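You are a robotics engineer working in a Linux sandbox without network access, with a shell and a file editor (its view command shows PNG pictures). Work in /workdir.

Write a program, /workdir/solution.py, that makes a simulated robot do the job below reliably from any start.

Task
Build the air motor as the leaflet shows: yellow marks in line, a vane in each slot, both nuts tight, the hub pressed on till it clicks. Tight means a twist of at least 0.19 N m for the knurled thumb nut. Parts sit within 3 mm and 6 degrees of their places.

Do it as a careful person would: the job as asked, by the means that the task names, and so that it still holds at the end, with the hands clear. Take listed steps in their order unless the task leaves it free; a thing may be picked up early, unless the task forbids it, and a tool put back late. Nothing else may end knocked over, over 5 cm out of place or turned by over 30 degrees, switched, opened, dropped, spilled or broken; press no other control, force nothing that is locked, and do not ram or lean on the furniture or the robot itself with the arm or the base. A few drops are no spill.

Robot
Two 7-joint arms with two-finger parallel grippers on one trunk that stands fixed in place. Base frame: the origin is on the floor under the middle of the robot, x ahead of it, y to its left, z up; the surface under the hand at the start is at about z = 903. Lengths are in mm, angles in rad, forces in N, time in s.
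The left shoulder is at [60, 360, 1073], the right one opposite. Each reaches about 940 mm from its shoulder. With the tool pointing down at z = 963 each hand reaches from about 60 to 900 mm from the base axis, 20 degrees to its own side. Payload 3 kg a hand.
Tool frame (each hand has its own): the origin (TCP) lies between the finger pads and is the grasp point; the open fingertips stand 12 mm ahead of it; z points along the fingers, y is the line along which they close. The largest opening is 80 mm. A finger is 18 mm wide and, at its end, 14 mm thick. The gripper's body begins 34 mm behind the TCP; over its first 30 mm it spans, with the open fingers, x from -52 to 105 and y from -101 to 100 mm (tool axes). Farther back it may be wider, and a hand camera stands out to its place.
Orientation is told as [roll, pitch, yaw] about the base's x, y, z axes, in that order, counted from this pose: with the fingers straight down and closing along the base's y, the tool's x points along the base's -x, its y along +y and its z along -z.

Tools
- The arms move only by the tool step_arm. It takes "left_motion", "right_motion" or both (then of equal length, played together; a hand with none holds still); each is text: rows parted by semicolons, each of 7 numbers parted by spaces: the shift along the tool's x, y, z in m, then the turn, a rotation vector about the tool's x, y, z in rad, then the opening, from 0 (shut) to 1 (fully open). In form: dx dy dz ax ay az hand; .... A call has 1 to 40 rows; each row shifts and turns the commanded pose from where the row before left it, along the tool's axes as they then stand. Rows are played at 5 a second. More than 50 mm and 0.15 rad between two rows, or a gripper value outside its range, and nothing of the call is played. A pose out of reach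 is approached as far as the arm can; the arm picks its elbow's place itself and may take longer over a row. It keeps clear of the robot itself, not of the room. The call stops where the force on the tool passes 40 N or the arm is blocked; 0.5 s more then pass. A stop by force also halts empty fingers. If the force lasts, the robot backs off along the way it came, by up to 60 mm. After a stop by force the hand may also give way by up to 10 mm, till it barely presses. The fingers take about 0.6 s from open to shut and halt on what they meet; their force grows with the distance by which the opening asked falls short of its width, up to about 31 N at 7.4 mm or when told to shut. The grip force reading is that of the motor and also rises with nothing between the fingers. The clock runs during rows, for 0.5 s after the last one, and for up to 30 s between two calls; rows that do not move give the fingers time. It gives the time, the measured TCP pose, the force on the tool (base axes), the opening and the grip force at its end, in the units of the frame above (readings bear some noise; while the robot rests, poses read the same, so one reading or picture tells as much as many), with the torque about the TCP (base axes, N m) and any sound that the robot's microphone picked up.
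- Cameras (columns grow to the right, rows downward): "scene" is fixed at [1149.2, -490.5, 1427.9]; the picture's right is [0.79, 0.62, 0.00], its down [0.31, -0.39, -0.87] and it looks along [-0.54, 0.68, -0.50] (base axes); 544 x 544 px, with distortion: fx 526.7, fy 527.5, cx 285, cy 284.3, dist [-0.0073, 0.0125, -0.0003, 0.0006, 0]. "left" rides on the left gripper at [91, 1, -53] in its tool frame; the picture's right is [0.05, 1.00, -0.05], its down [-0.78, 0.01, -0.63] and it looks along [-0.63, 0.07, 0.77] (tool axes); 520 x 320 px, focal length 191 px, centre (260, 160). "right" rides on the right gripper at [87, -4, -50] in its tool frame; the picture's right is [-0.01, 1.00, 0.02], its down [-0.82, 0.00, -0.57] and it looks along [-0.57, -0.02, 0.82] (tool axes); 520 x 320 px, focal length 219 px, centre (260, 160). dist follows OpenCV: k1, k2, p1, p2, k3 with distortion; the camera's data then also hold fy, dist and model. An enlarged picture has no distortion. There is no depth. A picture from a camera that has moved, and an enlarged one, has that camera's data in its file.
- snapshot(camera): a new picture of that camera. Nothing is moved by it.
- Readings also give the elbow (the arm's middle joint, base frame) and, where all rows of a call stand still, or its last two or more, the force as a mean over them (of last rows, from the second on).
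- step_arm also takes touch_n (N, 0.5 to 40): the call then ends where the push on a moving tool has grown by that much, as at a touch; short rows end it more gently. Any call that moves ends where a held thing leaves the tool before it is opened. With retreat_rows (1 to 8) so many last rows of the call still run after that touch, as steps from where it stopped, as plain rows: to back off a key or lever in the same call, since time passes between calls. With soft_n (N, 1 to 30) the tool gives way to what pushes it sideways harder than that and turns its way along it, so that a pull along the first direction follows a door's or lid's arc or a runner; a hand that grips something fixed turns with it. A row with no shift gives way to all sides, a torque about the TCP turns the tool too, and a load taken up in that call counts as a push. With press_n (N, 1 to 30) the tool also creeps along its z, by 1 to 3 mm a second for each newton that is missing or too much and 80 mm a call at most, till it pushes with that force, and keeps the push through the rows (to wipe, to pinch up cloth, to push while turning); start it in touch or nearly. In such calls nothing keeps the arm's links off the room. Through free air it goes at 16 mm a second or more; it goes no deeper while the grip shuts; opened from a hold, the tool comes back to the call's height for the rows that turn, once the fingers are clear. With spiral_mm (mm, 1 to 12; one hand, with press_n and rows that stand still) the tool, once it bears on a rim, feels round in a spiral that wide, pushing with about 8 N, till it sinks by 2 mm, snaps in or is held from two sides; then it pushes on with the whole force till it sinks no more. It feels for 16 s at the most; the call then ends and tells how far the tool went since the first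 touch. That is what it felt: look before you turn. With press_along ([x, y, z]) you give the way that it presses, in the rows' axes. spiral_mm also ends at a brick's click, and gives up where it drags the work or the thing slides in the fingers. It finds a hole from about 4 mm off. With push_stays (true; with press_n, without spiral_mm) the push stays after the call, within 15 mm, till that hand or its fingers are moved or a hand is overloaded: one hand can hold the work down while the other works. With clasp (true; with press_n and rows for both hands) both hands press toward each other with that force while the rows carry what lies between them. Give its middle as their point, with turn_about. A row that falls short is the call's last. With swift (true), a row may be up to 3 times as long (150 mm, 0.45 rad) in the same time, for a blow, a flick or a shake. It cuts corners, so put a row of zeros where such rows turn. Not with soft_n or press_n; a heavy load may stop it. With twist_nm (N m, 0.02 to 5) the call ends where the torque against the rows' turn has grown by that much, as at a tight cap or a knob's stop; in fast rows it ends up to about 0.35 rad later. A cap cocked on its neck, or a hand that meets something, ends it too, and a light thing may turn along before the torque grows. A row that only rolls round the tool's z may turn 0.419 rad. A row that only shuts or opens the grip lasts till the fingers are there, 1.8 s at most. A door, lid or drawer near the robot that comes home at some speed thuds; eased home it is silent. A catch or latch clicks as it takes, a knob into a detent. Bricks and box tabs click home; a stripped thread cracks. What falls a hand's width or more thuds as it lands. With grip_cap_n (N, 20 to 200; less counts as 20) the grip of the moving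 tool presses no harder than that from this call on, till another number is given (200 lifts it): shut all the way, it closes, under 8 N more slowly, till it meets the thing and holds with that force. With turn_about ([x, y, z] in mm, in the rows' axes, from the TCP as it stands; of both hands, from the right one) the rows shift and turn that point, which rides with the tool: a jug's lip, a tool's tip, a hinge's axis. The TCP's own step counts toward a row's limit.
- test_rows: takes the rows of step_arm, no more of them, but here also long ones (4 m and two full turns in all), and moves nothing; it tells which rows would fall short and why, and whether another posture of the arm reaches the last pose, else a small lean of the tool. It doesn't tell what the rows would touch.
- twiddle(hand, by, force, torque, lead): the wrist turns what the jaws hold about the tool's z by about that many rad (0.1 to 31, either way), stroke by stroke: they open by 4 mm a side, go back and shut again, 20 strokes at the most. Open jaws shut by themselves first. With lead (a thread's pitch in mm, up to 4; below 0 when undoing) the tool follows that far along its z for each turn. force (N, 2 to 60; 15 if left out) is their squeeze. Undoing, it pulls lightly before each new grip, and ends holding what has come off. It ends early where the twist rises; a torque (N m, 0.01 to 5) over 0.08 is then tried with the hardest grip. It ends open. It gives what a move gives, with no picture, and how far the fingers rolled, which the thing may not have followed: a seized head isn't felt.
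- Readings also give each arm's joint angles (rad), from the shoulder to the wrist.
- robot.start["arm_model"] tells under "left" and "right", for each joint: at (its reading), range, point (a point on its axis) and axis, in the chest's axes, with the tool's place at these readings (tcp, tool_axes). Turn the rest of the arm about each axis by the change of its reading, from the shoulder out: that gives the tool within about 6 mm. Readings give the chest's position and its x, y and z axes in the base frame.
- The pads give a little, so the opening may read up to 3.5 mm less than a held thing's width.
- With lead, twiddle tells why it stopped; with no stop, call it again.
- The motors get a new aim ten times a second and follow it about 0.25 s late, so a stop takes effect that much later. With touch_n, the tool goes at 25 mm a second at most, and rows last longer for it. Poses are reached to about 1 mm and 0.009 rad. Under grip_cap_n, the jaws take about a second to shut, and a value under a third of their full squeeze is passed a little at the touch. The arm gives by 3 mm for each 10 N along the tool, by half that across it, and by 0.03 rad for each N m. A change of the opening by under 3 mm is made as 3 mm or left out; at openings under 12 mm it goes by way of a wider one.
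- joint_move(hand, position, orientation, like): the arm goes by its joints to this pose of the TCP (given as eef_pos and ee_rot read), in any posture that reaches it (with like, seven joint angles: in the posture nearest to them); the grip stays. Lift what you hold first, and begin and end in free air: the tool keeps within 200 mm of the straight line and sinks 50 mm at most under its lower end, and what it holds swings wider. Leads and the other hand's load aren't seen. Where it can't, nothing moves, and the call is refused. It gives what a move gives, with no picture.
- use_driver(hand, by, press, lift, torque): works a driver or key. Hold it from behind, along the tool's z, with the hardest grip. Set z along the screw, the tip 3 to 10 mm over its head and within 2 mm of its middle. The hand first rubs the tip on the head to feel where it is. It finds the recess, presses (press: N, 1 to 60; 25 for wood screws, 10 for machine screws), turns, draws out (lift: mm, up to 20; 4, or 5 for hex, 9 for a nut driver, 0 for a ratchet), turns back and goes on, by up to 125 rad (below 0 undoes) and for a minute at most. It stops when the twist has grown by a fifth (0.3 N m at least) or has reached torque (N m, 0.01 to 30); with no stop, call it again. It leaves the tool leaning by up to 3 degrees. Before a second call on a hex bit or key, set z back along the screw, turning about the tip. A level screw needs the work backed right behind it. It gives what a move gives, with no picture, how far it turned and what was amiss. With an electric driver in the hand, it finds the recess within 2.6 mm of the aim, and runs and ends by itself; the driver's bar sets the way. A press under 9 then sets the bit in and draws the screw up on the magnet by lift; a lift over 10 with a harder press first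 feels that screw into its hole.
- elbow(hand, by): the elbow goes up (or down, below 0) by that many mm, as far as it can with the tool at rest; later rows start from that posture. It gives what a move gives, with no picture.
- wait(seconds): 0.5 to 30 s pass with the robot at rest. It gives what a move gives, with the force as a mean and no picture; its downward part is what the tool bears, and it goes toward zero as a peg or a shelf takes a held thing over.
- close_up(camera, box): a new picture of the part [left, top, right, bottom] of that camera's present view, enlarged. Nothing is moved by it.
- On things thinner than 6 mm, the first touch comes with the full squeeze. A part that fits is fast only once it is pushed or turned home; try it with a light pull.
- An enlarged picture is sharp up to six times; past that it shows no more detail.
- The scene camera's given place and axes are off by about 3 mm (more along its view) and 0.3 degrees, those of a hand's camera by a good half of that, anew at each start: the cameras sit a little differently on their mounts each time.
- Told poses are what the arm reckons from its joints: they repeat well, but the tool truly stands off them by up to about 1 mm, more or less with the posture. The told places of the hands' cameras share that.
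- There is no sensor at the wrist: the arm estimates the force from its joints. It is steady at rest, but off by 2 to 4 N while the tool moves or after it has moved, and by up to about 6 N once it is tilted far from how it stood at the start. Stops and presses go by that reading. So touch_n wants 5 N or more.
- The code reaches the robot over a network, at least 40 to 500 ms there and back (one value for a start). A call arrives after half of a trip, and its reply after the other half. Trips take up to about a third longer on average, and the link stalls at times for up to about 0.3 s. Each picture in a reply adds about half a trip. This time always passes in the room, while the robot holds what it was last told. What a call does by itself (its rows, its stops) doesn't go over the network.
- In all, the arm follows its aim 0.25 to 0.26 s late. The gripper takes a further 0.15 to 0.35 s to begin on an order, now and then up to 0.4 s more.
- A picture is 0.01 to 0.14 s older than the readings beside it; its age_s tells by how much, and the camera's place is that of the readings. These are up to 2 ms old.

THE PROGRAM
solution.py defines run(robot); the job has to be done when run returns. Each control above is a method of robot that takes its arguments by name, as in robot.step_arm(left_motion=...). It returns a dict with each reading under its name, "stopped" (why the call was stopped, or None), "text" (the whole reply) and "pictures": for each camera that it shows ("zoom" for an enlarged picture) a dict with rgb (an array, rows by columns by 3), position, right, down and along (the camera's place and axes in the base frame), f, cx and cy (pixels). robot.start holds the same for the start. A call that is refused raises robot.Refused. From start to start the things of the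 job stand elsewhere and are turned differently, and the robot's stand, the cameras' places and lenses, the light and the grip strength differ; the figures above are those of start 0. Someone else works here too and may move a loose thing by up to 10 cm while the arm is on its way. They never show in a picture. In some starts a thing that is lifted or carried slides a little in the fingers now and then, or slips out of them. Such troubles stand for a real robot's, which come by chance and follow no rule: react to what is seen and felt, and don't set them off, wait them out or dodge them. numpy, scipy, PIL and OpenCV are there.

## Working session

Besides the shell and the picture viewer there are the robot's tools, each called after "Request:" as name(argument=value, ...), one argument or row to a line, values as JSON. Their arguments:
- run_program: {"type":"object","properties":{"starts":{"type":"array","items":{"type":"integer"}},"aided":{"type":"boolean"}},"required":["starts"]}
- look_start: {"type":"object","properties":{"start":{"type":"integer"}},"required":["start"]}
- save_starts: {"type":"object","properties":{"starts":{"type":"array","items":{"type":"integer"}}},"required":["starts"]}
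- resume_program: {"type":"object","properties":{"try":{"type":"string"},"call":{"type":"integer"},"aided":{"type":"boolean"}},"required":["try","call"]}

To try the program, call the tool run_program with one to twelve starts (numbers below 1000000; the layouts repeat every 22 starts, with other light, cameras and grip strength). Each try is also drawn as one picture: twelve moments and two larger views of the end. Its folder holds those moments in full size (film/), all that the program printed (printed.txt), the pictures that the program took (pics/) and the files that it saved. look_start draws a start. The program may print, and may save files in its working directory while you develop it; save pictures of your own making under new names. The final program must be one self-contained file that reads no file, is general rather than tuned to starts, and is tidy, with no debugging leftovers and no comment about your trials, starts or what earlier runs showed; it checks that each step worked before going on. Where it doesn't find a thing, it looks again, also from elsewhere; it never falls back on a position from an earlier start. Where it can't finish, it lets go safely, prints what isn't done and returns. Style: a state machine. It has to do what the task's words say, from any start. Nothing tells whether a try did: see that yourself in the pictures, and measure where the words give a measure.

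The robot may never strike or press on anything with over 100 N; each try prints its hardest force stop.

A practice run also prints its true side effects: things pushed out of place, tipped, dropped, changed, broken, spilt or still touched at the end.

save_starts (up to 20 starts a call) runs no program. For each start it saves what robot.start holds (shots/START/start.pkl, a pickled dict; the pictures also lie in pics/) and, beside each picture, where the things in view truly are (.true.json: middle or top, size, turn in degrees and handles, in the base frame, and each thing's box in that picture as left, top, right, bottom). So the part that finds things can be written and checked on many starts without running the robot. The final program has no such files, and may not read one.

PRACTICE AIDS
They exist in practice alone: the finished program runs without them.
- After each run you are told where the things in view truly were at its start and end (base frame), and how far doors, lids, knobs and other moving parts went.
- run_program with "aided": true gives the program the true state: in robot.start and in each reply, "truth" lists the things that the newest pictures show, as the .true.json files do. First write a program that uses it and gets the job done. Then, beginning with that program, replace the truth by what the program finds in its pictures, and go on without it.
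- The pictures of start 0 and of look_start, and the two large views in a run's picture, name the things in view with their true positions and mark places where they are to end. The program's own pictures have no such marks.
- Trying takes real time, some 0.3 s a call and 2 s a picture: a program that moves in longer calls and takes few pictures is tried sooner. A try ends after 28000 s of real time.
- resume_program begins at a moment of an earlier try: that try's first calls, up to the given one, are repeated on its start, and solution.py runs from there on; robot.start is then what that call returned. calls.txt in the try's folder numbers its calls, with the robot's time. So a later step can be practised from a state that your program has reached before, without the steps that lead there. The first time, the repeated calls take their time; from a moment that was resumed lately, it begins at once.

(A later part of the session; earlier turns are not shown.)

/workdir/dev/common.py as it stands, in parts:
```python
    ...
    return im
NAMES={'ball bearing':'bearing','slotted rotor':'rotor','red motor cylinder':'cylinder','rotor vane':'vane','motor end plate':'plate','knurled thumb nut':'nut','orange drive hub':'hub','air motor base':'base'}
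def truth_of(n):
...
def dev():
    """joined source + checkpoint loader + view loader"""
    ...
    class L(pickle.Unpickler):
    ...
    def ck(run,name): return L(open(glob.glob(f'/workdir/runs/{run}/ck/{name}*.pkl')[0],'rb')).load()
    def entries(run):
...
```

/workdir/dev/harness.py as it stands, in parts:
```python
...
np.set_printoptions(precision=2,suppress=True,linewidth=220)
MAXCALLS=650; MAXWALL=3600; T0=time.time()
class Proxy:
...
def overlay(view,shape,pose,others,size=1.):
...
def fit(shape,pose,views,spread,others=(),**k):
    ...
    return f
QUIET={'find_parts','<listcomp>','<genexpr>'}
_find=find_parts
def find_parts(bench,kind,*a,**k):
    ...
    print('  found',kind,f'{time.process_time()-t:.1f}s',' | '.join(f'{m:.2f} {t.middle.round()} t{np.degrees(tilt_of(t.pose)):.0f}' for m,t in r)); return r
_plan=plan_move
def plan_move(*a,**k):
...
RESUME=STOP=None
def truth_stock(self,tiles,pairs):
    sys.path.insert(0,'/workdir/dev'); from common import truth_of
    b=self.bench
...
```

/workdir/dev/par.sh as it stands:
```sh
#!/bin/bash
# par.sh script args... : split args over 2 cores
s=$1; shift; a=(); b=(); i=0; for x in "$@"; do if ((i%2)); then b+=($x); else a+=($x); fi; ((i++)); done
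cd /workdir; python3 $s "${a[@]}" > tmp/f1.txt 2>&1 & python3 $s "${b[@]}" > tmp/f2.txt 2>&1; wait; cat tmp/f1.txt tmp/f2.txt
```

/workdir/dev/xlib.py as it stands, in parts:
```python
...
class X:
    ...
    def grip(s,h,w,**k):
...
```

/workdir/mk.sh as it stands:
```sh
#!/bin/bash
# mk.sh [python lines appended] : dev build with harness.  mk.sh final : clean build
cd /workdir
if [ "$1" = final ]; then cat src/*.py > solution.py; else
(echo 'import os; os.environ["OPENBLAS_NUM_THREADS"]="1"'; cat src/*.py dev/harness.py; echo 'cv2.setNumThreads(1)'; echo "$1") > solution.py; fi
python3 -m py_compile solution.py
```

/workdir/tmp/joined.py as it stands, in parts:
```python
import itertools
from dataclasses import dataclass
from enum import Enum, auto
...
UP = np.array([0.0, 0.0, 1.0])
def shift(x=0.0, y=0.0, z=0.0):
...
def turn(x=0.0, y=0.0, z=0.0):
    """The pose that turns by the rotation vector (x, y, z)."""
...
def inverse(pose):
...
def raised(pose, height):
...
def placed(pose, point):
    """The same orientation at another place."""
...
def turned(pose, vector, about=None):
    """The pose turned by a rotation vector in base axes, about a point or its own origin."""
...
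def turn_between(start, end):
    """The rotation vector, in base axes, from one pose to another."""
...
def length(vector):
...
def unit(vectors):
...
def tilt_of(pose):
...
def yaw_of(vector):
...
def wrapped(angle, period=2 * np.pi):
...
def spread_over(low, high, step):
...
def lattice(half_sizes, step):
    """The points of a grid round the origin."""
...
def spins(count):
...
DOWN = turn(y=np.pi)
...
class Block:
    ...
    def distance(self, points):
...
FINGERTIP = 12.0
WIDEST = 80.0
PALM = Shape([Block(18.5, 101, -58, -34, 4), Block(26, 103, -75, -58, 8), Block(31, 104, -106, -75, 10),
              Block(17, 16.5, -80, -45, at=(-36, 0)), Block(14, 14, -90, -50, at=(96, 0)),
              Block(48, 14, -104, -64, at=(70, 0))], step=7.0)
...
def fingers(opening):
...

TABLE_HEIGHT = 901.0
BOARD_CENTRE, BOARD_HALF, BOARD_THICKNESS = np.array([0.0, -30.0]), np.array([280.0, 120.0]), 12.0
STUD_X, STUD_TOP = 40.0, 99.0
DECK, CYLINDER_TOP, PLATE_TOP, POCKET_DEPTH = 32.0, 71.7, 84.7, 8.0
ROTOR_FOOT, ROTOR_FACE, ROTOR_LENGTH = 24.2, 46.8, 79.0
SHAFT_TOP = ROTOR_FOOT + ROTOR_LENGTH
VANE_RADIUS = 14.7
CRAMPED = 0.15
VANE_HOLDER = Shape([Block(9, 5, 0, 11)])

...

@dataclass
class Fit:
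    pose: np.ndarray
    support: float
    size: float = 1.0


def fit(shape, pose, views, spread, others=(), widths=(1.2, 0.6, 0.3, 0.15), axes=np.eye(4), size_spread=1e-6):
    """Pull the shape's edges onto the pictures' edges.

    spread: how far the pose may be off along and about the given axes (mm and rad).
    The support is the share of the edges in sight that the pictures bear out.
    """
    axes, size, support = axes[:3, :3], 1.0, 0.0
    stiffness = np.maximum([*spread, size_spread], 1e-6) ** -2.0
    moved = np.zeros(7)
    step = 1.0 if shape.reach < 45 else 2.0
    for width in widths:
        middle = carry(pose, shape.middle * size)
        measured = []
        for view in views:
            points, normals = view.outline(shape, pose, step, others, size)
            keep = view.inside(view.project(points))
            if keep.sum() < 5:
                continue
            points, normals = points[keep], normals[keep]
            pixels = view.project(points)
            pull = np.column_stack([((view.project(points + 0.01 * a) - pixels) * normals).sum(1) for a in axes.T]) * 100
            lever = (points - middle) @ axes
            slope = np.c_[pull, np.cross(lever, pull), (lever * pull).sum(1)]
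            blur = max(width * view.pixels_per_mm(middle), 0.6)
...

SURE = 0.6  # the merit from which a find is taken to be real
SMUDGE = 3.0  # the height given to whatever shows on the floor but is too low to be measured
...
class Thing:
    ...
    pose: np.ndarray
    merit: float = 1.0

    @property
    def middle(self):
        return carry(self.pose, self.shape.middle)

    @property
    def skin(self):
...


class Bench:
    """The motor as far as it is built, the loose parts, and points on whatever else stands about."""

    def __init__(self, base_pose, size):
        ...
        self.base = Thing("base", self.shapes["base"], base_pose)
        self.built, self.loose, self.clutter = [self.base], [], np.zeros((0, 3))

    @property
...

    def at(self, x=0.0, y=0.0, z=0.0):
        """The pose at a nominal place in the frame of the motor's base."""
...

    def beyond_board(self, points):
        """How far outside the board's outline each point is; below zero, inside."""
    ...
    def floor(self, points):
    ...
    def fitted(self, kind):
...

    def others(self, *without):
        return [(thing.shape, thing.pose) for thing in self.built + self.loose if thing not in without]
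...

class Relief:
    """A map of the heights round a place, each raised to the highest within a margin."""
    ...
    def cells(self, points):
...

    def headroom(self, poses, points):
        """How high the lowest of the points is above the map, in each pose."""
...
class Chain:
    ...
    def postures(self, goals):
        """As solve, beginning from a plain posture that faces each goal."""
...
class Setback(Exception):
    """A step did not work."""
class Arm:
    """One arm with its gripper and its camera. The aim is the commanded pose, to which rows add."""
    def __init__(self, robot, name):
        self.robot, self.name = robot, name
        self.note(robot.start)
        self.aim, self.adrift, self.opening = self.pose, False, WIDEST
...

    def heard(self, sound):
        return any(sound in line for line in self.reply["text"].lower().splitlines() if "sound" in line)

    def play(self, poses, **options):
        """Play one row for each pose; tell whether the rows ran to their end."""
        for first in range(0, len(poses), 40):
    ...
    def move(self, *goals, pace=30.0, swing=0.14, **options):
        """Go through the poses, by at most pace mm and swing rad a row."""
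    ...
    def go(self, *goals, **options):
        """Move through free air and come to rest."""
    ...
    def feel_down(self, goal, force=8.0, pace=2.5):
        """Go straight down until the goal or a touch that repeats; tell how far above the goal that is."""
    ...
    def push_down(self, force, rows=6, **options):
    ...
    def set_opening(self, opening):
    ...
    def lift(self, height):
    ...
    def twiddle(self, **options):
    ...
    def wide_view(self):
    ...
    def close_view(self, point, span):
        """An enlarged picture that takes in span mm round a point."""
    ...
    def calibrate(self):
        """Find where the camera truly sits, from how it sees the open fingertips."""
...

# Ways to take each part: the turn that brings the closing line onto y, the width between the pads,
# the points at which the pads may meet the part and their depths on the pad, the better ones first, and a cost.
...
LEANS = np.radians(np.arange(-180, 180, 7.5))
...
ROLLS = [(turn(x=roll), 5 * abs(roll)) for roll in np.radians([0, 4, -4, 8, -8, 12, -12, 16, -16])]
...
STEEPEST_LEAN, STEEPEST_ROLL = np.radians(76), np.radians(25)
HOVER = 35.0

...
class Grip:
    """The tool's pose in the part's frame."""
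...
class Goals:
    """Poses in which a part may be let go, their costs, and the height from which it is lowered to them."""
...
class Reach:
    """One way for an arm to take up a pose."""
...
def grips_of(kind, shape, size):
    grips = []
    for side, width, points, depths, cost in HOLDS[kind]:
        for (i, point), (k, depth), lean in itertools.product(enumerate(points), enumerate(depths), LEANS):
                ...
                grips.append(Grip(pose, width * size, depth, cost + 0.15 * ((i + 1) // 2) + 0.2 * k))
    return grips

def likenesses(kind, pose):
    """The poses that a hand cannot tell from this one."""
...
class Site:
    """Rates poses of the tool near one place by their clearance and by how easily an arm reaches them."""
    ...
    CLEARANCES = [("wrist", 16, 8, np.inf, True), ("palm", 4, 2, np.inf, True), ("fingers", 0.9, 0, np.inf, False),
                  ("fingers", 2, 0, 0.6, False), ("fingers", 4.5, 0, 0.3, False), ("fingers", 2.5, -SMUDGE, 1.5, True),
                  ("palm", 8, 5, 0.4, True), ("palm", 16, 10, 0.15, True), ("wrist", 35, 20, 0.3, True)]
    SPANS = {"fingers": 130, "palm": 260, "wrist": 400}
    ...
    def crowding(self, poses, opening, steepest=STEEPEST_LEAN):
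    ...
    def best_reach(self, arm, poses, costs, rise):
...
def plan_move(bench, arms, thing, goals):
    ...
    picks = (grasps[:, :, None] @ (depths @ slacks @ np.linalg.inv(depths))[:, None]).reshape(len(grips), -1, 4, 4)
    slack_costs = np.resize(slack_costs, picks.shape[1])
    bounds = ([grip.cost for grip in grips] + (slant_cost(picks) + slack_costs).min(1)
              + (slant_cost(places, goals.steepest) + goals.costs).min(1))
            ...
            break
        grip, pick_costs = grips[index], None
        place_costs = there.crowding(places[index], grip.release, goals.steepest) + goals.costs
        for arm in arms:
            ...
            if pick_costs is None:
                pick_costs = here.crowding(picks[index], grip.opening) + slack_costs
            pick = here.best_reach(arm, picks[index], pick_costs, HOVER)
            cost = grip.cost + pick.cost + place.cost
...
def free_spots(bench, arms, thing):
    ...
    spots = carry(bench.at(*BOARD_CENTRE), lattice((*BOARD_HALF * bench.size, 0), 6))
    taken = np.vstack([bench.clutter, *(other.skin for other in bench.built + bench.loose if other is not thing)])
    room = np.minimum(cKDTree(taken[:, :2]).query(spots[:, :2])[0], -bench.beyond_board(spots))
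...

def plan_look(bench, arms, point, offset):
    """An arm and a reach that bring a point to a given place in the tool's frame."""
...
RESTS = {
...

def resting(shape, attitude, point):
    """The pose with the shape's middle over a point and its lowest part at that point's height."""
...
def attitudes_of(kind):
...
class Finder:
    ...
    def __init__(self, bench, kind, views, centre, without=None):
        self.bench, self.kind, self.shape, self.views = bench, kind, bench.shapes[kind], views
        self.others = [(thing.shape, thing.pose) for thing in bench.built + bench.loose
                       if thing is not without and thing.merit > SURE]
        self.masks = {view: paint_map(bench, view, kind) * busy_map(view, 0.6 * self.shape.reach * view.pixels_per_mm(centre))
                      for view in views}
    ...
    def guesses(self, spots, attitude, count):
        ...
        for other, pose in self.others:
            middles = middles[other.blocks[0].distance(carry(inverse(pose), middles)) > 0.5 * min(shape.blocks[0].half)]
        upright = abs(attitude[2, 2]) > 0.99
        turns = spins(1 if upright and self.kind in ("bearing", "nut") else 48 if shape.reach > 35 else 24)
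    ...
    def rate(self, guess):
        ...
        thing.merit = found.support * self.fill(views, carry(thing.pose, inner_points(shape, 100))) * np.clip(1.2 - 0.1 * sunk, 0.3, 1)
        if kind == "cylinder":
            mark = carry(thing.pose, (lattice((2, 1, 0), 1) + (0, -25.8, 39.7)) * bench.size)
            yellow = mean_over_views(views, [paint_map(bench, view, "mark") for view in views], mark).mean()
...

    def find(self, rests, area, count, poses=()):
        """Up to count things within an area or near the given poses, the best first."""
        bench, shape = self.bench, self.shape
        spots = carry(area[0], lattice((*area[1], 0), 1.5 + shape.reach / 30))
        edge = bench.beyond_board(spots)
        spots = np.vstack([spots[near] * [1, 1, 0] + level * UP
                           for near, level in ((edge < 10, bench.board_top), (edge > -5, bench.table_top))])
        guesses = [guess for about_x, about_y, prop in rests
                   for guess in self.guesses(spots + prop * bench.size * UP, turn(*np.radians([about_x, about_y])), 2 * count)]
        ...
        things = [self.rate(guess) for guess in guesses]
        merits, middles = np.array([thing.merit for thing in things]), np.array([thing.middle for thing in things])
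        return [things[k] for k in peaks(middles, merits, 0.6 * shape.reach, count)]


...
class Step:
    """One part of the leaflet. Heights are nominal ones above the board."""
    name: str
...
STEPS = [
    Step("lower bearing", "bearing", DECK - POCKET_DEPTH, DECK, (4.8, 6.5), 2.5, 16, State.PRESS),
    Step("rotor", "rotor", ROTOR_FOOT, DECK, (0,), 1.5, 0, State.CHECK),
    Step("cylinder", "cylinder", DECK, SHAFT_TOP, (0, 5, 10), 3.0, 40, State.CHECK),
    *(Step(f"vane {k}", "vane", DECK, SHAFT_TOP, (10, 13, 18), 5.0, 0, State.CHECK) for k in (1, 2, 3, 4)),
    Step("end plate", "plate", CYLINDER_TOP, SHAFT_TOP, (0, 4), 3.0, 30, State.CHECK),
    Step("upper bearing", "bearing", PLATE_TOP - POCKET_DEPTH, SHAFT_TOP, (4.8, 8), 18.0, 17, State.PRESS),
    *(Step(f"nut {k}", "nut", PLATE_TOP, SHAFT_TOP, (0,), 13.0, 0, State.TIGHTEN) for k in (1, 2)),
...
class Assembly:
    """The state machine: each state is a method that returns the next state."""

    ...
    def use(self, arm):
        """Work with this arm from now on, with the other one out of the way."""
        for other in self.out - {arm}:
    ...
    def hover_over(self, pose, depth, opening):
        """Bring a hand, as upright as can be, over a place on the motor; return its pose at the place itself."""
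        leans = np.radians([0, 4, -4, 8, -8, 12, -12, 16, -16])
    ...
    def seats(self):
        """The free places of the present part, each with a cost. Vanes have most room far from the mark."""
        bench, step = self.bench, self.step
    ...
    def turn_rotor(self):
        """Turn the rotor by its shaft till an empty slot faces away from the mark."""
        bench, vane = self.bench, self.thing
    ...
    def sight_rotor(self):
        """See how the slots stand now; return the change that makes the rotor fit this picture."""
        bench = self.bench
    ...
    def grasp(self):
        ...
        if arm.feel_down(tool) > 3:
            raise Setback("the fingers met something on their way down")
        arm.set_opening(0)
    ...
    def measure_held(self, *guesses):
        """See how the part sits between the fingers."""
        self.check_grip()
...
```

```bash
cd /workdir && cp -r src tmp/src_ctx4a && python3 - <<'EOF'
def edit(p,*pairs):
    s=open(p).read()
    for a,b in pairs:
        assert s.count(a)==1,(p,a,s.count(a))
        s=s.replace(a,b)
    open(p,'w').write(s)
open('/workdir/dev/ed.py','w').write('''def edit(p,*pairs):
    import glob
    p=glob.glob('/workdir/src/'+p+'*')[0] if '/' not in p else p
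    s=open(p).read()
    for a,b in pairs:
        if isinstance(a,tuple):
            assert s.count(a[0])==1,(p,a[0],s.count(a[0]))
            i=s.index(a[0]); j=s.index(a[1],i+1) if a[1] else len(s); s=s[:i]+b+s[j:]
        else:
            assert s.count(a)==1,(p,a,s.count(a)); s=s.replace(a,b)
    open(p,'w').write(s)
''')
EOF
cat > tmp/e1.py <<'EOF'
import sys; sys.path.insert(0,'/workdir/dev')
from ed import edit
edit('a_',('from dataclasses','from collections import Counter\nfrom dataclasses'))
edit('b_',('CRAMPED = 0.15\n',''),('TABLE_HEIGHT = 901.0\n','''KIT = {"cylinder": 1, "plate": 1, "bearing": 2, "hub": 1, "vane": 4, "rotor": 1, "nut": 2}
TABLE_HEIGHT = 901.0
'''))
edit('d_',
('''SURE = 0.6  # the merit from which a find is taken to be real''','''SURE, DOUBTFUL = 0.6, 0.2  # the merits above which a find is taken to be real, and below which it is not'''),
('''    merit: float = 1.0
''','''    merit: float = 1.0
    refusals: int = 0
'''),
('''    """The motor as far as it is built, the loose parts, and points on whatever else stands about."""''','''    """The motor as far as it is built, the finds that may be loose parts, and points on whatever else stands about."""'''),
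('''        self.built, self.loose, self.clutter = [self.base], [], np.zeros((0, 3))
''','''        self.built, self.leads, self.duds = [self.base], [], []
        self.clutter, self.grey = np.zeros((0, 3)), None
'''),
(('    def others(self','class Relief'),'''    def likeliest(self, kind):
        """The best finds of a kind, as many as are still to be fitted."""
        leads = [thing for thing in self.leads if thing.kind == kind and thing.merit > DOUBTFUL]
        return sorted(leads, key=lambda thing: -thing.merit)[:KIT[kind] - len(self.fitted(kind))]

    @property
    def things(self):
        return self.built + [thing for kind in KIT for thing in self.likeliest(kind)]

    def others(self, *without):
        return [(thing.shape, thing.pose) for thing in self.things if thing not in without]


def apart_from(things, points):
    """The points that do not lie on one of the things."""
    for thing in things:
        skin = thing.skin
        points = points[(cKDTree(skin[:, :2]).query(points[:, :2])[0] > 20) | (points[:, 2] > skin[:, 2].max() + 30)]
    return points


@dataclass
class Area:
    """A rectangle on the bench."""
    centre: np.ndarray
    half: tuple

    def spots(self, step):
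        return carry(self.centre, lattice((*self.half, 0), step))

    def holds(self, points):
        return (np.abs(carry(inverse(self.centre), points)[..., :2]) < self.half).all(-1)


'''),
('''    def headroom(self''','''    def under(self, points):
        return np.c_[points[:, :2], self.heights.T[tuple(self.cells(points).T)]]

    def headroom(self'''))
edit('e_',
('''        self.robot, self.name = robot, name
''','''        self.robot, self.name, self.clicks = robot, name, 0
'''),
(('''
    def heard(self''','''
    def play('''),'''        self.clicks += any(line.startswith("heard") and ("click" in line or "snap" in line)
                           for line in reply.get("text", "").splitlines())
'''))
edit('f_',
(('# Ways to take each part','ROUND = '),'''
@dataclass
class Hold:
    """A way to take a part."""
    side: np.ndarray  # the turn that brings the closing line onto the part's y
    width: float
    points: list  # where the pads may meet the part, the better places first
    depths: tuple  # how far down the pads that may be, the better ones first
    cost: float = 0.0
    widest_lean: float = np.pi


AS_IT_IS, CROSSWISE, BACKWARD = turn(), turn(z=np.pi / 2), turn(z=np.pi)
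HOLDS = {
    "bearing": [Hold(AS_IT_IS, 27.8, [(0, 0, 5.9)], (9.2, 10.0)),
                Hold(AS_IT_IS, 27.8, [(2.5, 0, 6.5), (-2.5, 0, 6.5)], (10.0,), 0.4)],
    "rotor": [Hold(AS_IT_IS, 12.0, [(0, 0, 63), (0, 0, 69)], (3.0,)),
              Hold(AS_IT_IS, 39.8, [(0, 0, 29)], (4.0, 7.0), 2.0)],
    "cylinder": [hold for half in (AS_IT_IS, BACKWARD) for hold in (
        Hold(half, 56.0, [(0, 0, 35.7)], (5.0, 8.0)),
        Hold(half, 56.0, [(0, 0, 20)], (8.0,), 2.0),
        Hold(half @ turn(x=np.pi / 2), 39.7, [(0, 10, 20), (0, -10, 20)], (8.0,), 2.0),
        Hold(half @ CROSSWISE, 32.0, [(36.2, 2.3, 32), (-36.2, 2.3, 32)], (2.0,), 2.5, np.radians(31)))],
    "vane": [Hold(AS_IT_IS, 3.9, [(3.5, 0, 35), (-3.5, 0, 35)], (7.0, 9.0)),
             Hold(CROSSWISE, 12.3, [(0, y, 32) for y in (0, 4, -4)], (7.0, 10.5), 2.0)],
    "plate": [Hold(AS_IT_IS, 56.0, [(x, 0, 7.5) for x in (0, 12, -12)], (6.0, 8.5))],
    "nut": [Hold(AS_IT_IS, 23.2, [(0, 0, 10.5)], (4.0, 6.5, 8.5))],
    "hub": [Hold(AS_IT_IS, 21.9, [(0, 0, 15)], (4.0, 6.5, 8.5))],
}
'''),
(('    for side, width, points, depths, cost in HOLDS','    return grips'),'''    for hold in HOLDS[kind]:
        leans = LEANS[np.abs(LEANS) <= hold.widest_lean]
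        for (i, point), (k, depth), lean in itertools.product(enumerate(hold.points), enumerate(hold.depths), leans):
            pose = shift(*np.array(point) * size) @ hold.side @ turn(y=lean) @ DOWN @ shift(z=-depth)
            skin = carry(inverse(pose), shape.skin)
            behind = skin[skin[:, 2] < -30]
            if not len(behind) or all(block.distance(behind).min() > 3 for block in PALM.blocks):
                grips.append(Grip(pose, hold.width * size, depth, hold.cost + 0.15 * ((i + 1) // 2) + 0.2 * k))
'''),
('''("fingers", 2, 0, 0.6, False), ("fingers", 4.5, 0, 0.3, False), ("fingers", 2.5, -SMUDGE, 1.5, True),
                  ("palm", 8,''','''("fingers", 4, -25, np.inf, True), ("fingers", 2.5, -SMUDGE, 1.5, True),
                  ("fingers", 2, 0, 0.6, False), ("fingers", 4.5, 0, 0.3, False),
                  ("palm", 8,'''),
('other.skin for other in bench.built + bench.loose if','other.skin for other in bench.things if'),
('''        grip, pick_costs = grips[index], None
''','''        grip, pick_costs = grips[index], None
'''),
('''    slack_costs = np.resize(slack_costs, picks.shape[1])
''','''    unswung = np.outer([grip.width > 20 for grip in grips], np.arange(len(slacks)) >= len(ROLLS))
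    slack_costs = np.tile(np.where(unswung, np.inf, slack_costs), grasps.shape[1])
'''),
('''grip.opening) + slack_costs
''','''grip.opening) + slack_costs[index]
'''))
edit('g_',
('''        self.others = [(thing.shape, thing.pose) for thing in bench.built + bench.loose
                       if thing is not without and thing.merit > SURE]
''','''        self.without = without
        self.others = [(thing.shape, thing.pose) for thing in bench.things if thing is not without and thing.merit > SURE]
'''),
('''            middles = middles[other.blocks[0].distance(carry(inverse(pose), middles)) > 0.5 * min(shape.blocks[0].half)]
''','''            for block in other.blocks:
                middles = middles[block.distance(carry(inverse(pose), middles)) > 1]
'''),
(('        if kind == "cylinder":\n            mark =','    def find('),'''        tilt = tilt_of(thing.pose)
        if tilt > 2:
            thing.merit *= 0.87
        elif kind == "cylinder":
            mark = carry(thing.pose, (lattice((2, 1, 0), 1) + (0, -25.8, 39.7)) * bench.size)
            thing.merit *= 0.75 + 0.25 * painted(bench, views, "mark", mark)
        elif kind == "nut":
            thing.merit *= 1 + np.sin(tilt) * (np.mean([ribbing(view, thing.pose, shape.blocks[0]) for view in views[:2]]) - 0.25)
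        return thing

'''),
('''        spots = carry(area[0], lattice((*area[1], 0), 1.5 + shape.reach / 30))
        edge = bench.beyond_board(spots)
        spots = np.vstack([spots[near] * [1, 1, 0] + level * UP
                           for near, level in ((edge < 10, bench.board_top), (edge > -5, bench.table_top))])
''','''        spots = area.spots(1.5 + shape.reach / 30) * [1, 1, 0]
        edge = bench.beyond_board(spots)
        tops = Relief(bench, area.centre[:3, 3], length(area.half) + 5, 4.0, self.without, cluttered=False).under(spots)
        spots = np.vstack([spots[edge < 10] + bench.board_top * UP, spots[edge > -5] + bench.table_top * UP,
                           tops[tops[:, 2] > bench.board_top + 5]])
'''),
('''def resting(''','''def painted(bench, views, paint, points):
    """The share of the points that show one of the colours."""
    return mean_over_views(views, [paint_map(bench, view, paint) for view in views], points).mean()


def resting('''),
('''        merits, middles = np.array([thing.merit for thing in things]), np.array([thing.middle for thing in things])
        return [things[k] for k in peaks(middles, merits, 0.6 * shape.reach, count)]
''','''        return distinct(things)[:count]


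def distinct(things):
    """Finds of one kind without their doubles, the best first."""
    chosen = []
    for thing in sorted(things, key=lambda entry: -entry.merit):
        if all(length(thing.middle - other.middle) > 0.6 * thing.shape.reach for other in chosen):
            chosen.append(thing)
    return chosen


def take_stock(bench, area, tiles, sought):
    """Renew the finds within an area. The kind that is sought may lie in any way."""
    bench.leads = [thing for thing in bench.leads if not area.holds(thing.middle)]
    for kind, count in KIT.items():
        if len(bench.fitted(kind)) == count:
            continue
        likely, unlikely = RESTS[kind]
        spare = 2 if bench.shapes[kind].reach > 30 else 8
        finds = Finder(bench, kind, tiles, area.centre[:3, 3]).find(likely + unlikely * (kind == sought), area, count + spare)
        for thing in finds:
            thing.merit *= 0.6 ** sum(dud.kind == kind and length(dud.middle - thing.middle) < 8 for dud in bench.duds)
        finds += [thing for thing in bench.leads if thing.kind == kind]
        bench.leads = [thing for thing in bench.leads if thing.kind != kind] + distinct(finds)


def map_clutter(bench, area, tiles, cloud):
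    """Renew the clutter within an area. Tall things are seen only in part, so they are made higher and deeper."""
    spots = area.spots(3)
    spots = spots[bench.beyond_board(spots) < -6]
    busy = [cv2.dilate((view.tensor[..., ::2].sum(2) > 12).astype(np.float32), np.ones((9, 9))) for view in tiles]
    smudges = spots[mean_over_views(tiles, busy, spots) > 0.7] + SMUDGE * UP
    cloud = apart_from(bench.things, cloud[bench.beyond_board(cloud) < 450])
    heights = cloud[:, 2] - bench.floor(cloud)
    tall = (heights > 24) & (heights < 300)
    grown = [cloud[tall] + share * (heights[tall, None] - 24) * (UP + bench.base.pose[:3, 1]) + aside
             for share in (0, 0.08, 0.16, 0.24) for aside in lattice((5, 5, 0), 5)[::2]]
    grown = 5 * np.unique(np.rint(np.vstack(grown) / 5), axis=0)
    bench.clutter = np.vstack([bench.clutter[~area.holds(bench.clutter) | (bench.clutter[:, 2] > bench.board_top + 100)],
                               smudges, grown])
'''))
EOF
python3 tmp/e1.py && cat > src/h_states.py <<'EOF'


# ---------------------------------------------------------------- the job


class State(Enum):
    RISE = auto()
    FIND_BASE = auto()
    SURVEY = auto()
    INSPECT = auto()
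    PLAN = auto()
    TURN_ROTOR = auto()
    GRASP = auto()
    CARRY = auto()
    SET_DOWN = auto()
    INSERT = auto()
    PRESS = auto()
    TIGHTEN = auto()
    CHECK = auto()
    RECOVER = auto()
    WITHDRAW = auto()
    END = auto()


# How often a state may be entered for one part before the job is given up.
PATIENCE = {state: 8 for state in State} | {State.INSPECT: 36, State.PLAN: 16, State.GRASP: 12, State.CARRY: 12,
                                            State.PRESS: 4, State.WITHDRAW: 3}


@dataclass
class Step:
    """One part of the leaflet. Heights are nominal ones above the board."""
    name: str
    kind: str
    seat: float
    entry: float  # the part is brought in above this height
    short: tuple  # how far above its seat it may be let go, the better ones first
    leeway: float  # how much higher still it may stop and yet have entered
    straddle: int  # the opening with which the fingertips press on it
    finish: State = None


STEPS = [
    Step("lower bearing", "bearing", DECK - POCKET_DEPTH, DECK, (4.8, 6.5), 2.5, 16, State.PRESS),
    Step("rotor", "rotor", ROTOR_FOOT, DECK, (0,), 1.5, 0),
    Step("cylinder", "cylinder", DECK, SHAFT_TOP, (0, 5, 10), 3.0, 40),
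    *(Step(f"vane {k}", "vane", DECK, SHAFT_TOP, (10, 13, 18), 5.0, 0) for k in (1, 2, 3, 4)),
    Step("end plate", "plate", CYLINDER_TOP, SHAFT_TOP, (0, 4), 3.0, 30),
    Step("upper bearing", "bearing", PLATE_TOP - POCKET_DEPTH, SHAFT_TOP, (4.8, 8), 18.0, 17, State.PRESS),
    *(Step(f"nut {k}", "nut", PLATE_TOP, SHAFT_TOP, (0,), 10.5, 0, State.TIGHTEN) for k in (1, 2)),
    Step("hub", "hub", SHAFT_TOP - HUB_BORE, SHAFT_TOP, (0,), 9.0, 0, State.PRESS),
]
CRAMPED = 0.15  # the cost from which a slot is turned to a better place before its vane goes in
PRESS_FORCE, NUT_TORQUE, THREAD_PITCH = 30, 0.3, 1.0


class Assembly:
    """The state machine: each state is a method that returns the next state."""

    def __init__(self, robot):
        self.robot = robot
        self.arms = [Arm(robot, name) for name in ("left", "right")]
        self.arm, self.out = self.arms[0], list(self.arms)
        self.todo = list(STEPS)
        self.state, self.retry, self.visits = State.RISE, State.RISE, Counter()
        self.bench = self.area = self.thing = self.way = self.held = self.goal = None
        self.relay = self.finished = False

    def run(self):
        while self.state is not State.END:
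            leaving = self.state is State.WITHDRAW
            self.visits[self.state] += 1
            if self.visits[self.state] > PATIENCE[self.state]:
                self.state = State.END if leaving else State.WITHDRAW
                continue
            try:
                self.state = getattr(self, self.state.name.lower())()
            except (Setback, self.robot.Refused) as setback:
                print(f"Setback in {self.state.name}: {setback}")
                self.state = State.WITHDRAW if leaving else State.RECOVER
        print("Not done: " + ", ".join(step.name for step in self.todo) if self.todo else "The air motor is built.")

    @property
    def step(self):
        return self.todo[0]

    # ------------------------------------------------------------ moves that several states share

    def use(self, arm):
        """Work with this arm from now on, with the other one out of the way."""
        for other in self.out:
            if other is not arm:
                self.park(other)
        self.arm, self.out = arm, [arm]
        return arm

    def park(self, arm):
        pose = shift(400, 450 * arm.side, ALOFT) @ DOWN
        travel(self.bench, arm, pose, arm.chain.postures([pose])[0][0])

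    def overlook(self, eye):
        """Bring the camera of the nearer arm as close as can be to a place high above the bench."""
        arm = self.use(self.arms[int(eye[1, 3] < 0)])
        tool = eye @ CROSSWISE @ DOWN @ turn(y=0.2) @ shift(*-arm.mount[:3, 3])
        inward = unit(arm.chain.shoulder - tool[:3, 3]) * [1, 1, 0]
        poses = [shift(*back * inward) @ tool for back in range(0, 400, 20)]
        joints, reached = arm.chain.postures(poses)
        arm.opening = WIDEST
        travel(self.bench, arm, poses[reached.argmax()], joints[reached.argmax()])
        return arm

    def look(self, point, span, distance=90.0, offsets=((0.6, 0.6), (-0.1, -0.5))):
        """Close views of a point from several places, as far as a camera can be brought to them."""
        views, arms = [], self.arms
        for ahead, aside in offsets:
            arm, reach = plan_look(self.bench, arms, self.arm, point, distance * np.array([ahead, aside, 1]))
            if np.isfinite(reach.cost):
                self.use(arm).opening = WIDEST
                travel(self.bench, arm, reach.pose, reach.joints)
                views.append(arm.close_view(point, span))
                arms = [arm]
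        return views

    def hover_over(self, pose, depth, opening):
        """Bring a hand, as upright as can be, over a place on the motor; return its pose at the place itself."""
        leans = np.radians([0, 2, -2, 4, -4, 8, -8, 12, -12, 16, -16])
        tools = np.vstack([pose @ spins(36) @ DOWN @ turn(y=lean) @ shift(z=-depth) for lean in leans])
        site = Site(self.bench, pose[:3, 3], self.thing)
        costs = site.crowding(raised(tools, 3), opening) + 3 * np.abs(leans).repeat(36)
        arm, reach = min(((arm, site.best_reach(arm, tools, costs + 0.2 * (arm is not self.arm), HOVER))
                          for arm in self.arms), key=lambda way: way[1].cost)
        if np.isinf(reach.cost):
            raise Setback("no hand can be brought over the part")
        self.use(arm).opening = opening
        travel(self.bench, arm, raised(reach.pose, HOVER), reach.joints)
        return reach.pose

    def let_go(self):
        self.held = None
        self.arm.set_opening(self.way.grip.release)
        self.arm.lift(HOVER + 10)

    def lay_down(self, tool):
        """Lower the held part till it stands, and leave it there."""
        self.arm.feel_down(tool)
        self.thing.pose = self.arm.pose @ self.held
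        self.thing.pose = settled(self.bench, self.thing)
        self.let_go()

    def put_back(self):
        self.thing.pose = self.arm.pose @ self.held
        travel(self.bench, self.arm, raised(self.way.pick.pose, 2 * HOVER), self.way.pick.joints, self.thing)
        self.lay_down(self.way.pick.pose)

    def search(self, point=None):
        """Have the next survey cover the surroundings of a point, or else the whole bench."""
        bench, self.retry = self.bench, State.SURVEY
        if point is None:
            self.area = Area(bench.at(0, -5), (340, 205))
        else:
            self.area = Area(placed(bench.base.pose, (*point[:2], bench.board_top)), (165, 145))
        return State.SURVEY

    # ------------------------------------------------------------ measurements that several states share

    def gripping(self):
        width = self.way.grip.width
        return -min(4, 0.7 * width) < self.arm.width - width < 3.5

    def measure_held(self, *guesses):
        """See how the part sits between the fingers."""
        if not self.gripping():
            raise Setback("the part is not between the fingers")
        arm, thing, depth = self.arm, self.thing, self.way.grip.depth
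        shape, others, guesses = thing.shape, self.bench.others(thing), [*guesses, self.held]
        views = [arm.close_view(carry(arm.pose @ guesses[0], shape.middle), 2.2 * shape.reach + 15)]
        poses = [arm.pose @ shift(z=depth) @ turn(y=swing) @ shift(z=-depth) @ guess
                 for guess in guesses for swing in np.radians(np.arange(-36, 37, 4))]
        slid = hunt(shape, poses, views, lattice((6, 0, 9), 1.2) @ arm.pose[:3, :3].T, 1.0, others)
        fits = [fit(shape, pose, views, (1.0, 0.4, 0.5, 0.04, 0.05, 0.02), others, axes=arm.pose)
                for pose in (slid, *arm.pose @ guesses)]
        found = max(fits, key=lambda entry: entry.support - 0.05 * (entry is fits[0]))
        if found.support < 0.4:
            raise Setback("the part sits badly between the fingers")
        thing.pose, self.held = found.pose, inverse(arm.pose) @ found.pose

    def sight_motor(self, views=None):
        """The small change that makes the motor fit the views, or a picture taken from here."""
        bench = self.bench
        top = [thing for thing in bench.built if thing.kind in ("base", "cylinder", "plate")][-1]
        views = views or [self.arm.close_view(top.middle, 120)]
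        found = fit(top.shape, top.pose, views, (0.6, 0.6, 0.2 * len(views) ** 2, 0, 0, 0.004), bench.others(top))
        return found.pose @ inverse(top.pose) if found.support > 0.4 else np.eye(4)

    def spin_rotor(self, angle):
        for thing in self.bench.fitted("rotor") + self.bench.fitted("vane"):
            thing.pose = turned(thing.pose, angle * UP, self.bench.base.pose[:3, 3])

    def sight_rotor(self):
        """See how the slots stand now; return the change that makes the rotor fit this picture."""
        bench = self.bench
        rotor = bench.fitted("rotor")[0]
        view = self.arm.close_view(bench.at(z=CYLINDER_TOP + 8)[:3, 3], 70)
        others, before = bench.others(rotor), rotor.pose
        poses = twisted(rotor.shape, before, lattice((0, 0, 0.78), 0.052))
        pose = hunt(rotor.shape, poses, [view], lattice((1.7, 1.7, 0), 0.8), 0.8, others)
        found = fit(rotor.shape, pose, [view], (0.7, 0.7, 0.2, 0.004, 0.004, 0.05), others)
        self.spin_rotor(turn_between(before, found.pose)[2])
        return found.pose @ inverse(before)

    def seats(self):
        """The free places of the present part, each with a cost. Vanes have most room far from the mark."""
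        bench, step = self.bench, self.step
        if step.kind == "vane":
            first = yaw_of(bench.fitted("rotor")[0].pose[:3, 0]) - yaw_of(bench.base.pose[:3, 0])
            seats = [(bench.at(z=step.seat) @ turn(z=angle) @ shift((VANE_RADIUS + np.sin(angle)) * bench.size),
                      1 - np.sin(angle)) for angle in first + np.arange(4) * np.pi / 2]
        else:
            seats = [(bench.at(x, 0, step.seat), 0) for x in ((-STUD_X, STUD_X) if step.kind == "nut" else (0,))]
        return [(seat, cost) for seat, cost in seats
                if all(length((seat - thing.pose)[:3, 3]) > 10 for thing in bench.fitted(step.kind))]

    def goals(self):
        step = self.step
        ways = [(raised(pose, short), cost + 0.1 * (short - step.short[0]))
                for seat, cost in self.seats() if cost < CRAMPED
                for pose in likenesses(step.kind, seat) for short in step.short]
        poses, costs = map(np.array, zip(*ways))
        rise = (step.entry - step.seat) * self.bench.size - step.short[0] + 10
        return Goals(poses, costs, rise, np.radians(17) if step.kind in ("nut", "hub") else STEEPEST_LEAN)

    # ------------------------------------------------------------ the states

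    def rise(self):
        """Lift both hands over the bench and see how their cameras sit."""
        for arm in self.arms:
            arm.go(raised(arm.aim, max(ALOFT - arm.pose[2, 3], 0)), shift(520, 190 * arm.side, ALOFT) @ DOWN)
            arm.calibrate()
        return State.FIND_BASE

    def find_base(self):
        """Find the motor's base and the kit's size, from another place at each attempt."""
        self.retry, self.out = State.FIND_BASE, list(self.arms)
        ahead, aside = ((520, 190), (620, 150), (560, 330), (440, 150))[(self.visits[State.FIND_BASE] - 1) % 4]
        for arm in self.arms:
            arm.go(raised(arm.aim, ALOFT - arm.pose[2, 3]), shift(ahead, aside * arm.side, ALOFT) @ DOWN)
        found = find_base([arm.wide_view() for arm in self.arms])
        if not found or found.support < 0.4:
            raise Setback("the motor's base is not in sight")
        self.bench = Bench(found.pose, found.size)
        views = self.look(self.bench.at(z=40)[:3, 3], 150, 130, ((0.5, 0.8), (-0.3, 0), (0.5, -0.8)))
        base = self.bench.base
        poses = twisted(base.shape, base.pose, lattice((0, 0, 0.03), 0.015))
        pose = hunt(base.shape, poses, views, lattice((6, 6, 9), 1.5), 1.5)
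        found = fit(base.shape, pose, views, (4, 4, 4, 0, 0, 0.05), widths=(2, 1, 0.5, 0.3, 0.2), size_spread=0.03)
        if found.support < 0.45:
            raise Setback("what seemed to be the motor's base is something else")
        self.bench = Bench(found.pose, found.size * self.bench.size)
        return self.search()

    def survey(self):
        """Look over an area from a row of places, for the parts and for what stands in the way."""
        bench, centre, (wide, deep) = self.bench, self.area.centre, self.area.half
        tiles, cloud, first = [], [], bench.grey is None
        for k, x in enumerate(self.arm.side * spread_over(40 - wide, wide - 40, 125), self.visits[State.SURVEY]):
            arm = self.overlook(centre @ shift(x, -115 - 50 * (k % 2), 385))
            view = arm.wide_view()
            tiles += [arm.close_view(carry(centre, (x, y, 0)), 175) for y in spread_over(80 - deep, deep - 80, 135)]
            arm.go(shift(-35, -35 * np.sign(x or 1)) @ arm.aim)
            cloud.append(stereo(view, arm.wide_view()))
        if first:
            bench.grey = board_colour(bench, tiles)
        take_stock(bench, self.area, tiles, None if first else self.step.kind)
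        map_clutter(bench, self.area, tiles, np.vstack(cloud))
        return State.INSPECT

    def inspect(self):
        """See from close by whether the likeliest find is the part, and how it lies."""
        bench, kind, self.retry = self.bench, self.step.kind, State.INSPECT
        looks = self.visits[State.INSPECT]
        if not bench.likeliest(kind) or looks % 12 == 0:
            return self.search()
        self.thing = thing = min(bench.likeliest(kind), key=lambda lead: lead.refusals)
        views = self.look(thing.middle, 2 * thing.shape.reach + 35)
        finds = views and Finder(bench, kind, views, thing.middle, thing).find(
            sum(RESTS[kind], []), Area(shift(*thing.middle), (10, 10)), 1, [thing.pose])
        merit = finds[0].merit if finds else 0.0
        if merit > max(SURE - 0.012 * looks, 0.5):
            thing.pose, thing.merit = finds[0].pose, 1.0
            bench.clutter = np.vstack([apart_from([thing], bench.clutter), bench.smudges])
            return State.PLAN
        gone = thing.merit > 0.55 and merit < 0.42
        thing.merit = 0.5 * min(merit, thing.merit)
        bench.duds.append(Thing(kind, thing.shape, thing.pose))
        return self.search(thing.middle) if gone else State.INSPECT

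    def plan(self):
        """Choose arm and grip. If none takes the part straight to its seat, it is first set down in a better way."""
        bench, thing = self.bench, self.thing
        if min(cost for _, cost in self.seats()) > CRAMPED:
            return State.TURN_ROTOR
        self.way, self.relay = plan_move(bench, self.arms, thing, self.goals()), False
        for attitude in attitudes_of(thing.kind):
            if not self.way:
                self.way, self.relay = plan_relay(bench, self.arms, thing, attitude), True
        if not self.way:
            thing.refusals += 1
            raise Setback("no hand can take the part")
        return State.GRASP

    def turn_rotor(self):
        """Turn the rotor by its shaft till an empty slot faces away from the mark."""
        bench, vane = self.bench, self.thing
        self.thing = bench.fitted("rotor")[0]
        slot = min(self.seats(), key=lambda entry: entry[1])[0]
        angle = wrapped(yaw_of(bench.base.pose[:3, 1]) - yaw_of(slot[:3, 0]))
        tool = self.hover_over(bench.at(z=SHAFT_TOP - 10), 0, 22)
        self.arm.feel_down(tool, pace=4)
        self.arm.twiddle(by=-angle, force=10)
        self.spin_rotor(angle)
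        self.arm.lift(HOVER + 10)
        self.sight_rotor()
        self.thing = vane
        return State.PLAN

    def grasp(self):
        """Take the part, if it still lies where it was seen."""
        bench, thing, way = self.bench, self.thing, self.way
        arm = self.use(way.arm)
        arm.opening = way.grip.opening
        travel(bench, arm, raised(way.pick.pose, HOVER), way.pick.joints)
        view = arm.close_view(thing.middle, 2 * thing.shape.reach + 15)
        found = fit(thing.shape, thing.pose, [view], (0.5, 0.5, 0.15, 0.005, 0.005, 0.01), bench.others(thing))
        if found.support < 0.38:
            raise Setback("the part is not where it was")
        tool, thing.pose = found.pose @ inverse(thing.pose) @ way.pick.pose, found.pose
        if arm.feel_down(tool) > 3:
            thing.refusals += 1
            raise Setback("the fingers met something on their way down")
        arm.set_opening(0)
        if not self.gripping():
            raise Setback("the fingers missed the part")
        self.held = inverse(arm.pose) @ thing.pose
        arm.lift(HOVER + 40 * (thing.kind == "rotor" and tilt_of(thing.pose) > 0.3))
        self.measure_held(way.held)
        return State.CARRY

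    def carry(self):
        """Bring the part over its place."""
        bench, arm, thing, goals = self.bench, self.arm, self.thing, self.way.goals
        site = Site(bench, goals.poses[0, :3, 3], thing)
        reach = Reach(np.inf)
        for extra in (0, 2, 5, 10):
            tools = raised(goals.poses, extra) @ inverse(self.held)
            costs = site.crowding(tools, self.way.grip.release, goals.steepest + 0.1) + goals.costs + 0.3 * extra
            trial = site.best_reach(arm, tools, costs, goals.rise - extra)
            if trial.cost < reach.cost:
                reach, self.goal, rise = trial, trial.pose @ self.held, goals.rise - extra
        if np.isinf(reach.cost):
            raise Setback("as the part is held, it cannot be brought to its place")
        thing.pose = arm.pose @ self.held
        travel(bench, arm, raised(reach.pose, rise), reach.joints, thing)
        self.measure_held()
        return State.SET_DOWN if self.relay else State.INSERT

    def set_down(self):
        """Leave the part on a free spot, to take it anew."""
        self.lay_down(raised(self.goal @ inverse(self.held), -0.5))
        return State.INSPECT

    def insert(self):
        """Line the part up by a last picture and lower it, feeling for the way in if it stops short."""
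        arm, step, clicks = self.arm, self.step, self.arm.clicks
        goal = (self.sight_rotor() if step.kind == "vane" else self.sight_motor()) @ self.goal
        tool = goal @ inverse(self.held)
        arm.go(raised(tool, arm.aim[2, 3] - tool[2, 3] - 3), pace=3)
        left = arm.feel_down(tool)
        if left > step.leeway:
            arm.push_down(10, spiral_mm=3)
            left = arm.pose[2, 3] - tool[2, 3]
        if left > step.leeway and arm.feel_down(raised(arm.aim, -left)) > step.leeway:
            raise Setback("the part did not go in")
        seat = min(self.seats(), key=lambda entry: length((entry[0] - goal)[:2, 3]))[0]
        self.thing.pose, self.retry = placed(goal, seat[:3, 3]), State.CHECK
        self.finished = not step.finish or step.kind == "hub" and arm.clicks > clicks
        if step.kind not in ("nut", "hub"):
            self.let_go()
        return step.finish or State.CHECK

    def press(self):
        """Press the part home, in the grip if it is still held and else with the fingertips."""
        thing, clicks = self.thing, sum(arm.clicks for arm in self.arms)
        if self.held is None:
            tool = self.hover_over(raised(thing.pose, thing.shape.height), FINGERTIP, self.step.straddle)
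            self.arm.feel_down(tool, pace=3)
        else:
            tool = raised(self.arm.aim, (thing.pose - self.arm.aim @ self.held)[2, 3])
        self.arm.move(raised(tool, -24), pace=1, touch_n=PRESS_FORCE + self.visits[State.PRESS] - 1)
        self.finished |= thing.kind != "hub" or sum(arm.clicks for arm in self.arms) > clicks
        if self.held is None:
            self.arm.lift(HOVER + 10)
        else:
            self.let_go()
        return State.CHECK

    def tighten(self):
        """Run the nut down its stud till the twist is reached."""
        if self.held is None:
            tool = self.hover_over(raised(self.thing.pose, self.thing.shape.height), 0, 32)
            self.arm.feel_down(tool)
        self.held = None
        for _ in range(5):
            self.arm.twiddle(by=31, lead=THREAD_PITCH, torque=NUT_TORQUE)
            if self.arm.reply["stopped"]:
                self.finished = "torque asked for" in self.arm.reply["stopped"]
                break
        self.arm.lift(HOVER + 10)
        return State.CHECK

    def check(self):
        """See that the part is in its place and all the way down."""
        bench, thing, step = self.bench, self.thing, self.step
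        shape, others = thing.shape, bench.others(thing)
        top = shape.height * UP
        views = self.look(carry(thing.pose, top), 115)
        seat = self.sight_motor(views) @ thing.pose
        poses = twisted(shape, seat, lattice((0, 0, 1.05 * (thing.kind in ("rotor", "hub"))), 0.08))
        pose = hunt(shape, poses, views, lattice((1, 1, 10), 1) + 8 * UP, 1.0, others)
        found = fit(shape, pose, views, (0.7, 0.7, 1, 0.02, 0.02, 0.05), others)
        face = carry(found.pose, shape.skin[shape.skin[:, 2] > shape.height - 0.5] * [0.8, 0.8, 1])
        if found.support < 0.4 or painted(bench, views, thing.kind, face) < 0.3:
            self.search(thing.middle)
            raise Setback("the part is not in its place")
        proud = (carry(found.pose, top) - carry(seat, top))[2]
        if not self.finished or proud > (1.2 if self.visits[State.CHECK] < 3 else 2.5):
            return step.finish or State.PRESS
        if thing.kind == "rotor":
            thing.pose = turned(thing.pose, turn_between(thing.pose, found.pose) * UP)
        bench.leads.remove(thing)
        bench.built.append(thing)
        self.todo.pop(0)
        self.visits.clear()
        return State.INSPECT if self.todo else State.WITHDRAW

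    def recover(self):
        """Get the hand clear. A held part is offered once more, or put back; one that slipped out is looked for."""
        arm = self.arm
        if self.held is not None and not self.gripping():
            self.held = None
            if self.retry is not State.CHECK:
                self.thing.merit, back = 0.0, (self.way.pick.pose - arm.pose)[:3, 3] * [1, 1, 0]
                self.search(arm.pose[:3, 3] + min(length(back), 50) * unit(back))
        if arm.opening == 0 and self.way and (self.held is None or self.retry is State.CHECK):
            self.held = None
            arm.set_opening(min(arm.width + 10, WIDEST))
        arm.move(raised(arm.aim, np.clip(ALOFT - arm.pose[2, 3], 0, HOVER)), pace=7)
        if self.held is not None:
            if self.visits[State.RECOVER] % 2:
                return State.CARRY
            self.put_back()
        return self.retry

    def withdraw(self):
        """Let go of whatever is held and take the hands away."""
        if self.held is not None and self.visits[State.WITHDRAW] == 1:
            self.put_back()
        elif self.held is not None:
            self.lay_down(raised(self.arm.aim, self.bench.table_top - self.arm.aim[2, 3]))
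        for arm in self.out if self.bench else ():
            self.park(arm)
        return State.END


def run(robot):
    Assembly(robot).run()
EOF
cat > tmp/e2.py <<'EOF'
import sys; sys.path.insert(0,'/workdir/dev')
from ed import edit
edit('b_',('VANE_RADIUS = 14.7','VANE_RADIUS, HUB_BORE = 14.7, 14.0'))
edit('d_',('''    def at(self''','''    @property
    def smudges(self):
        return self.clutter[self.clutter[:, 2] < self.board_top + SMUDGE + 1]

    def at(self'''))
edit('f_',('HOVER = 35.0','HOVER, ALOFT = 35.0, 1290.0'),
(('def plan_look(',None),'''def plan_look(bench, arms, at_hand, point, offset):
    """An arm and a reach that bring a point to a given place in the tool's frame, or if need be farther off."""
    turns = np.vstack([spins(24) @ DOWN @ turn(y=pitch) for pitch in np.radians([0, 15, -15, 30, -30, 45, -45])])
    stretches = np.array([1, 1.6, 2.4])
    poses = np.vstack([shift(*point) @ turns @ shift(*-stretch * offset) for stretch in stretches])
    site = Site(bench, point)
    costs = site.crowding(raised(poses, -30), WIDEST) + 2 * (stretches - 1).repeat(len(turns))
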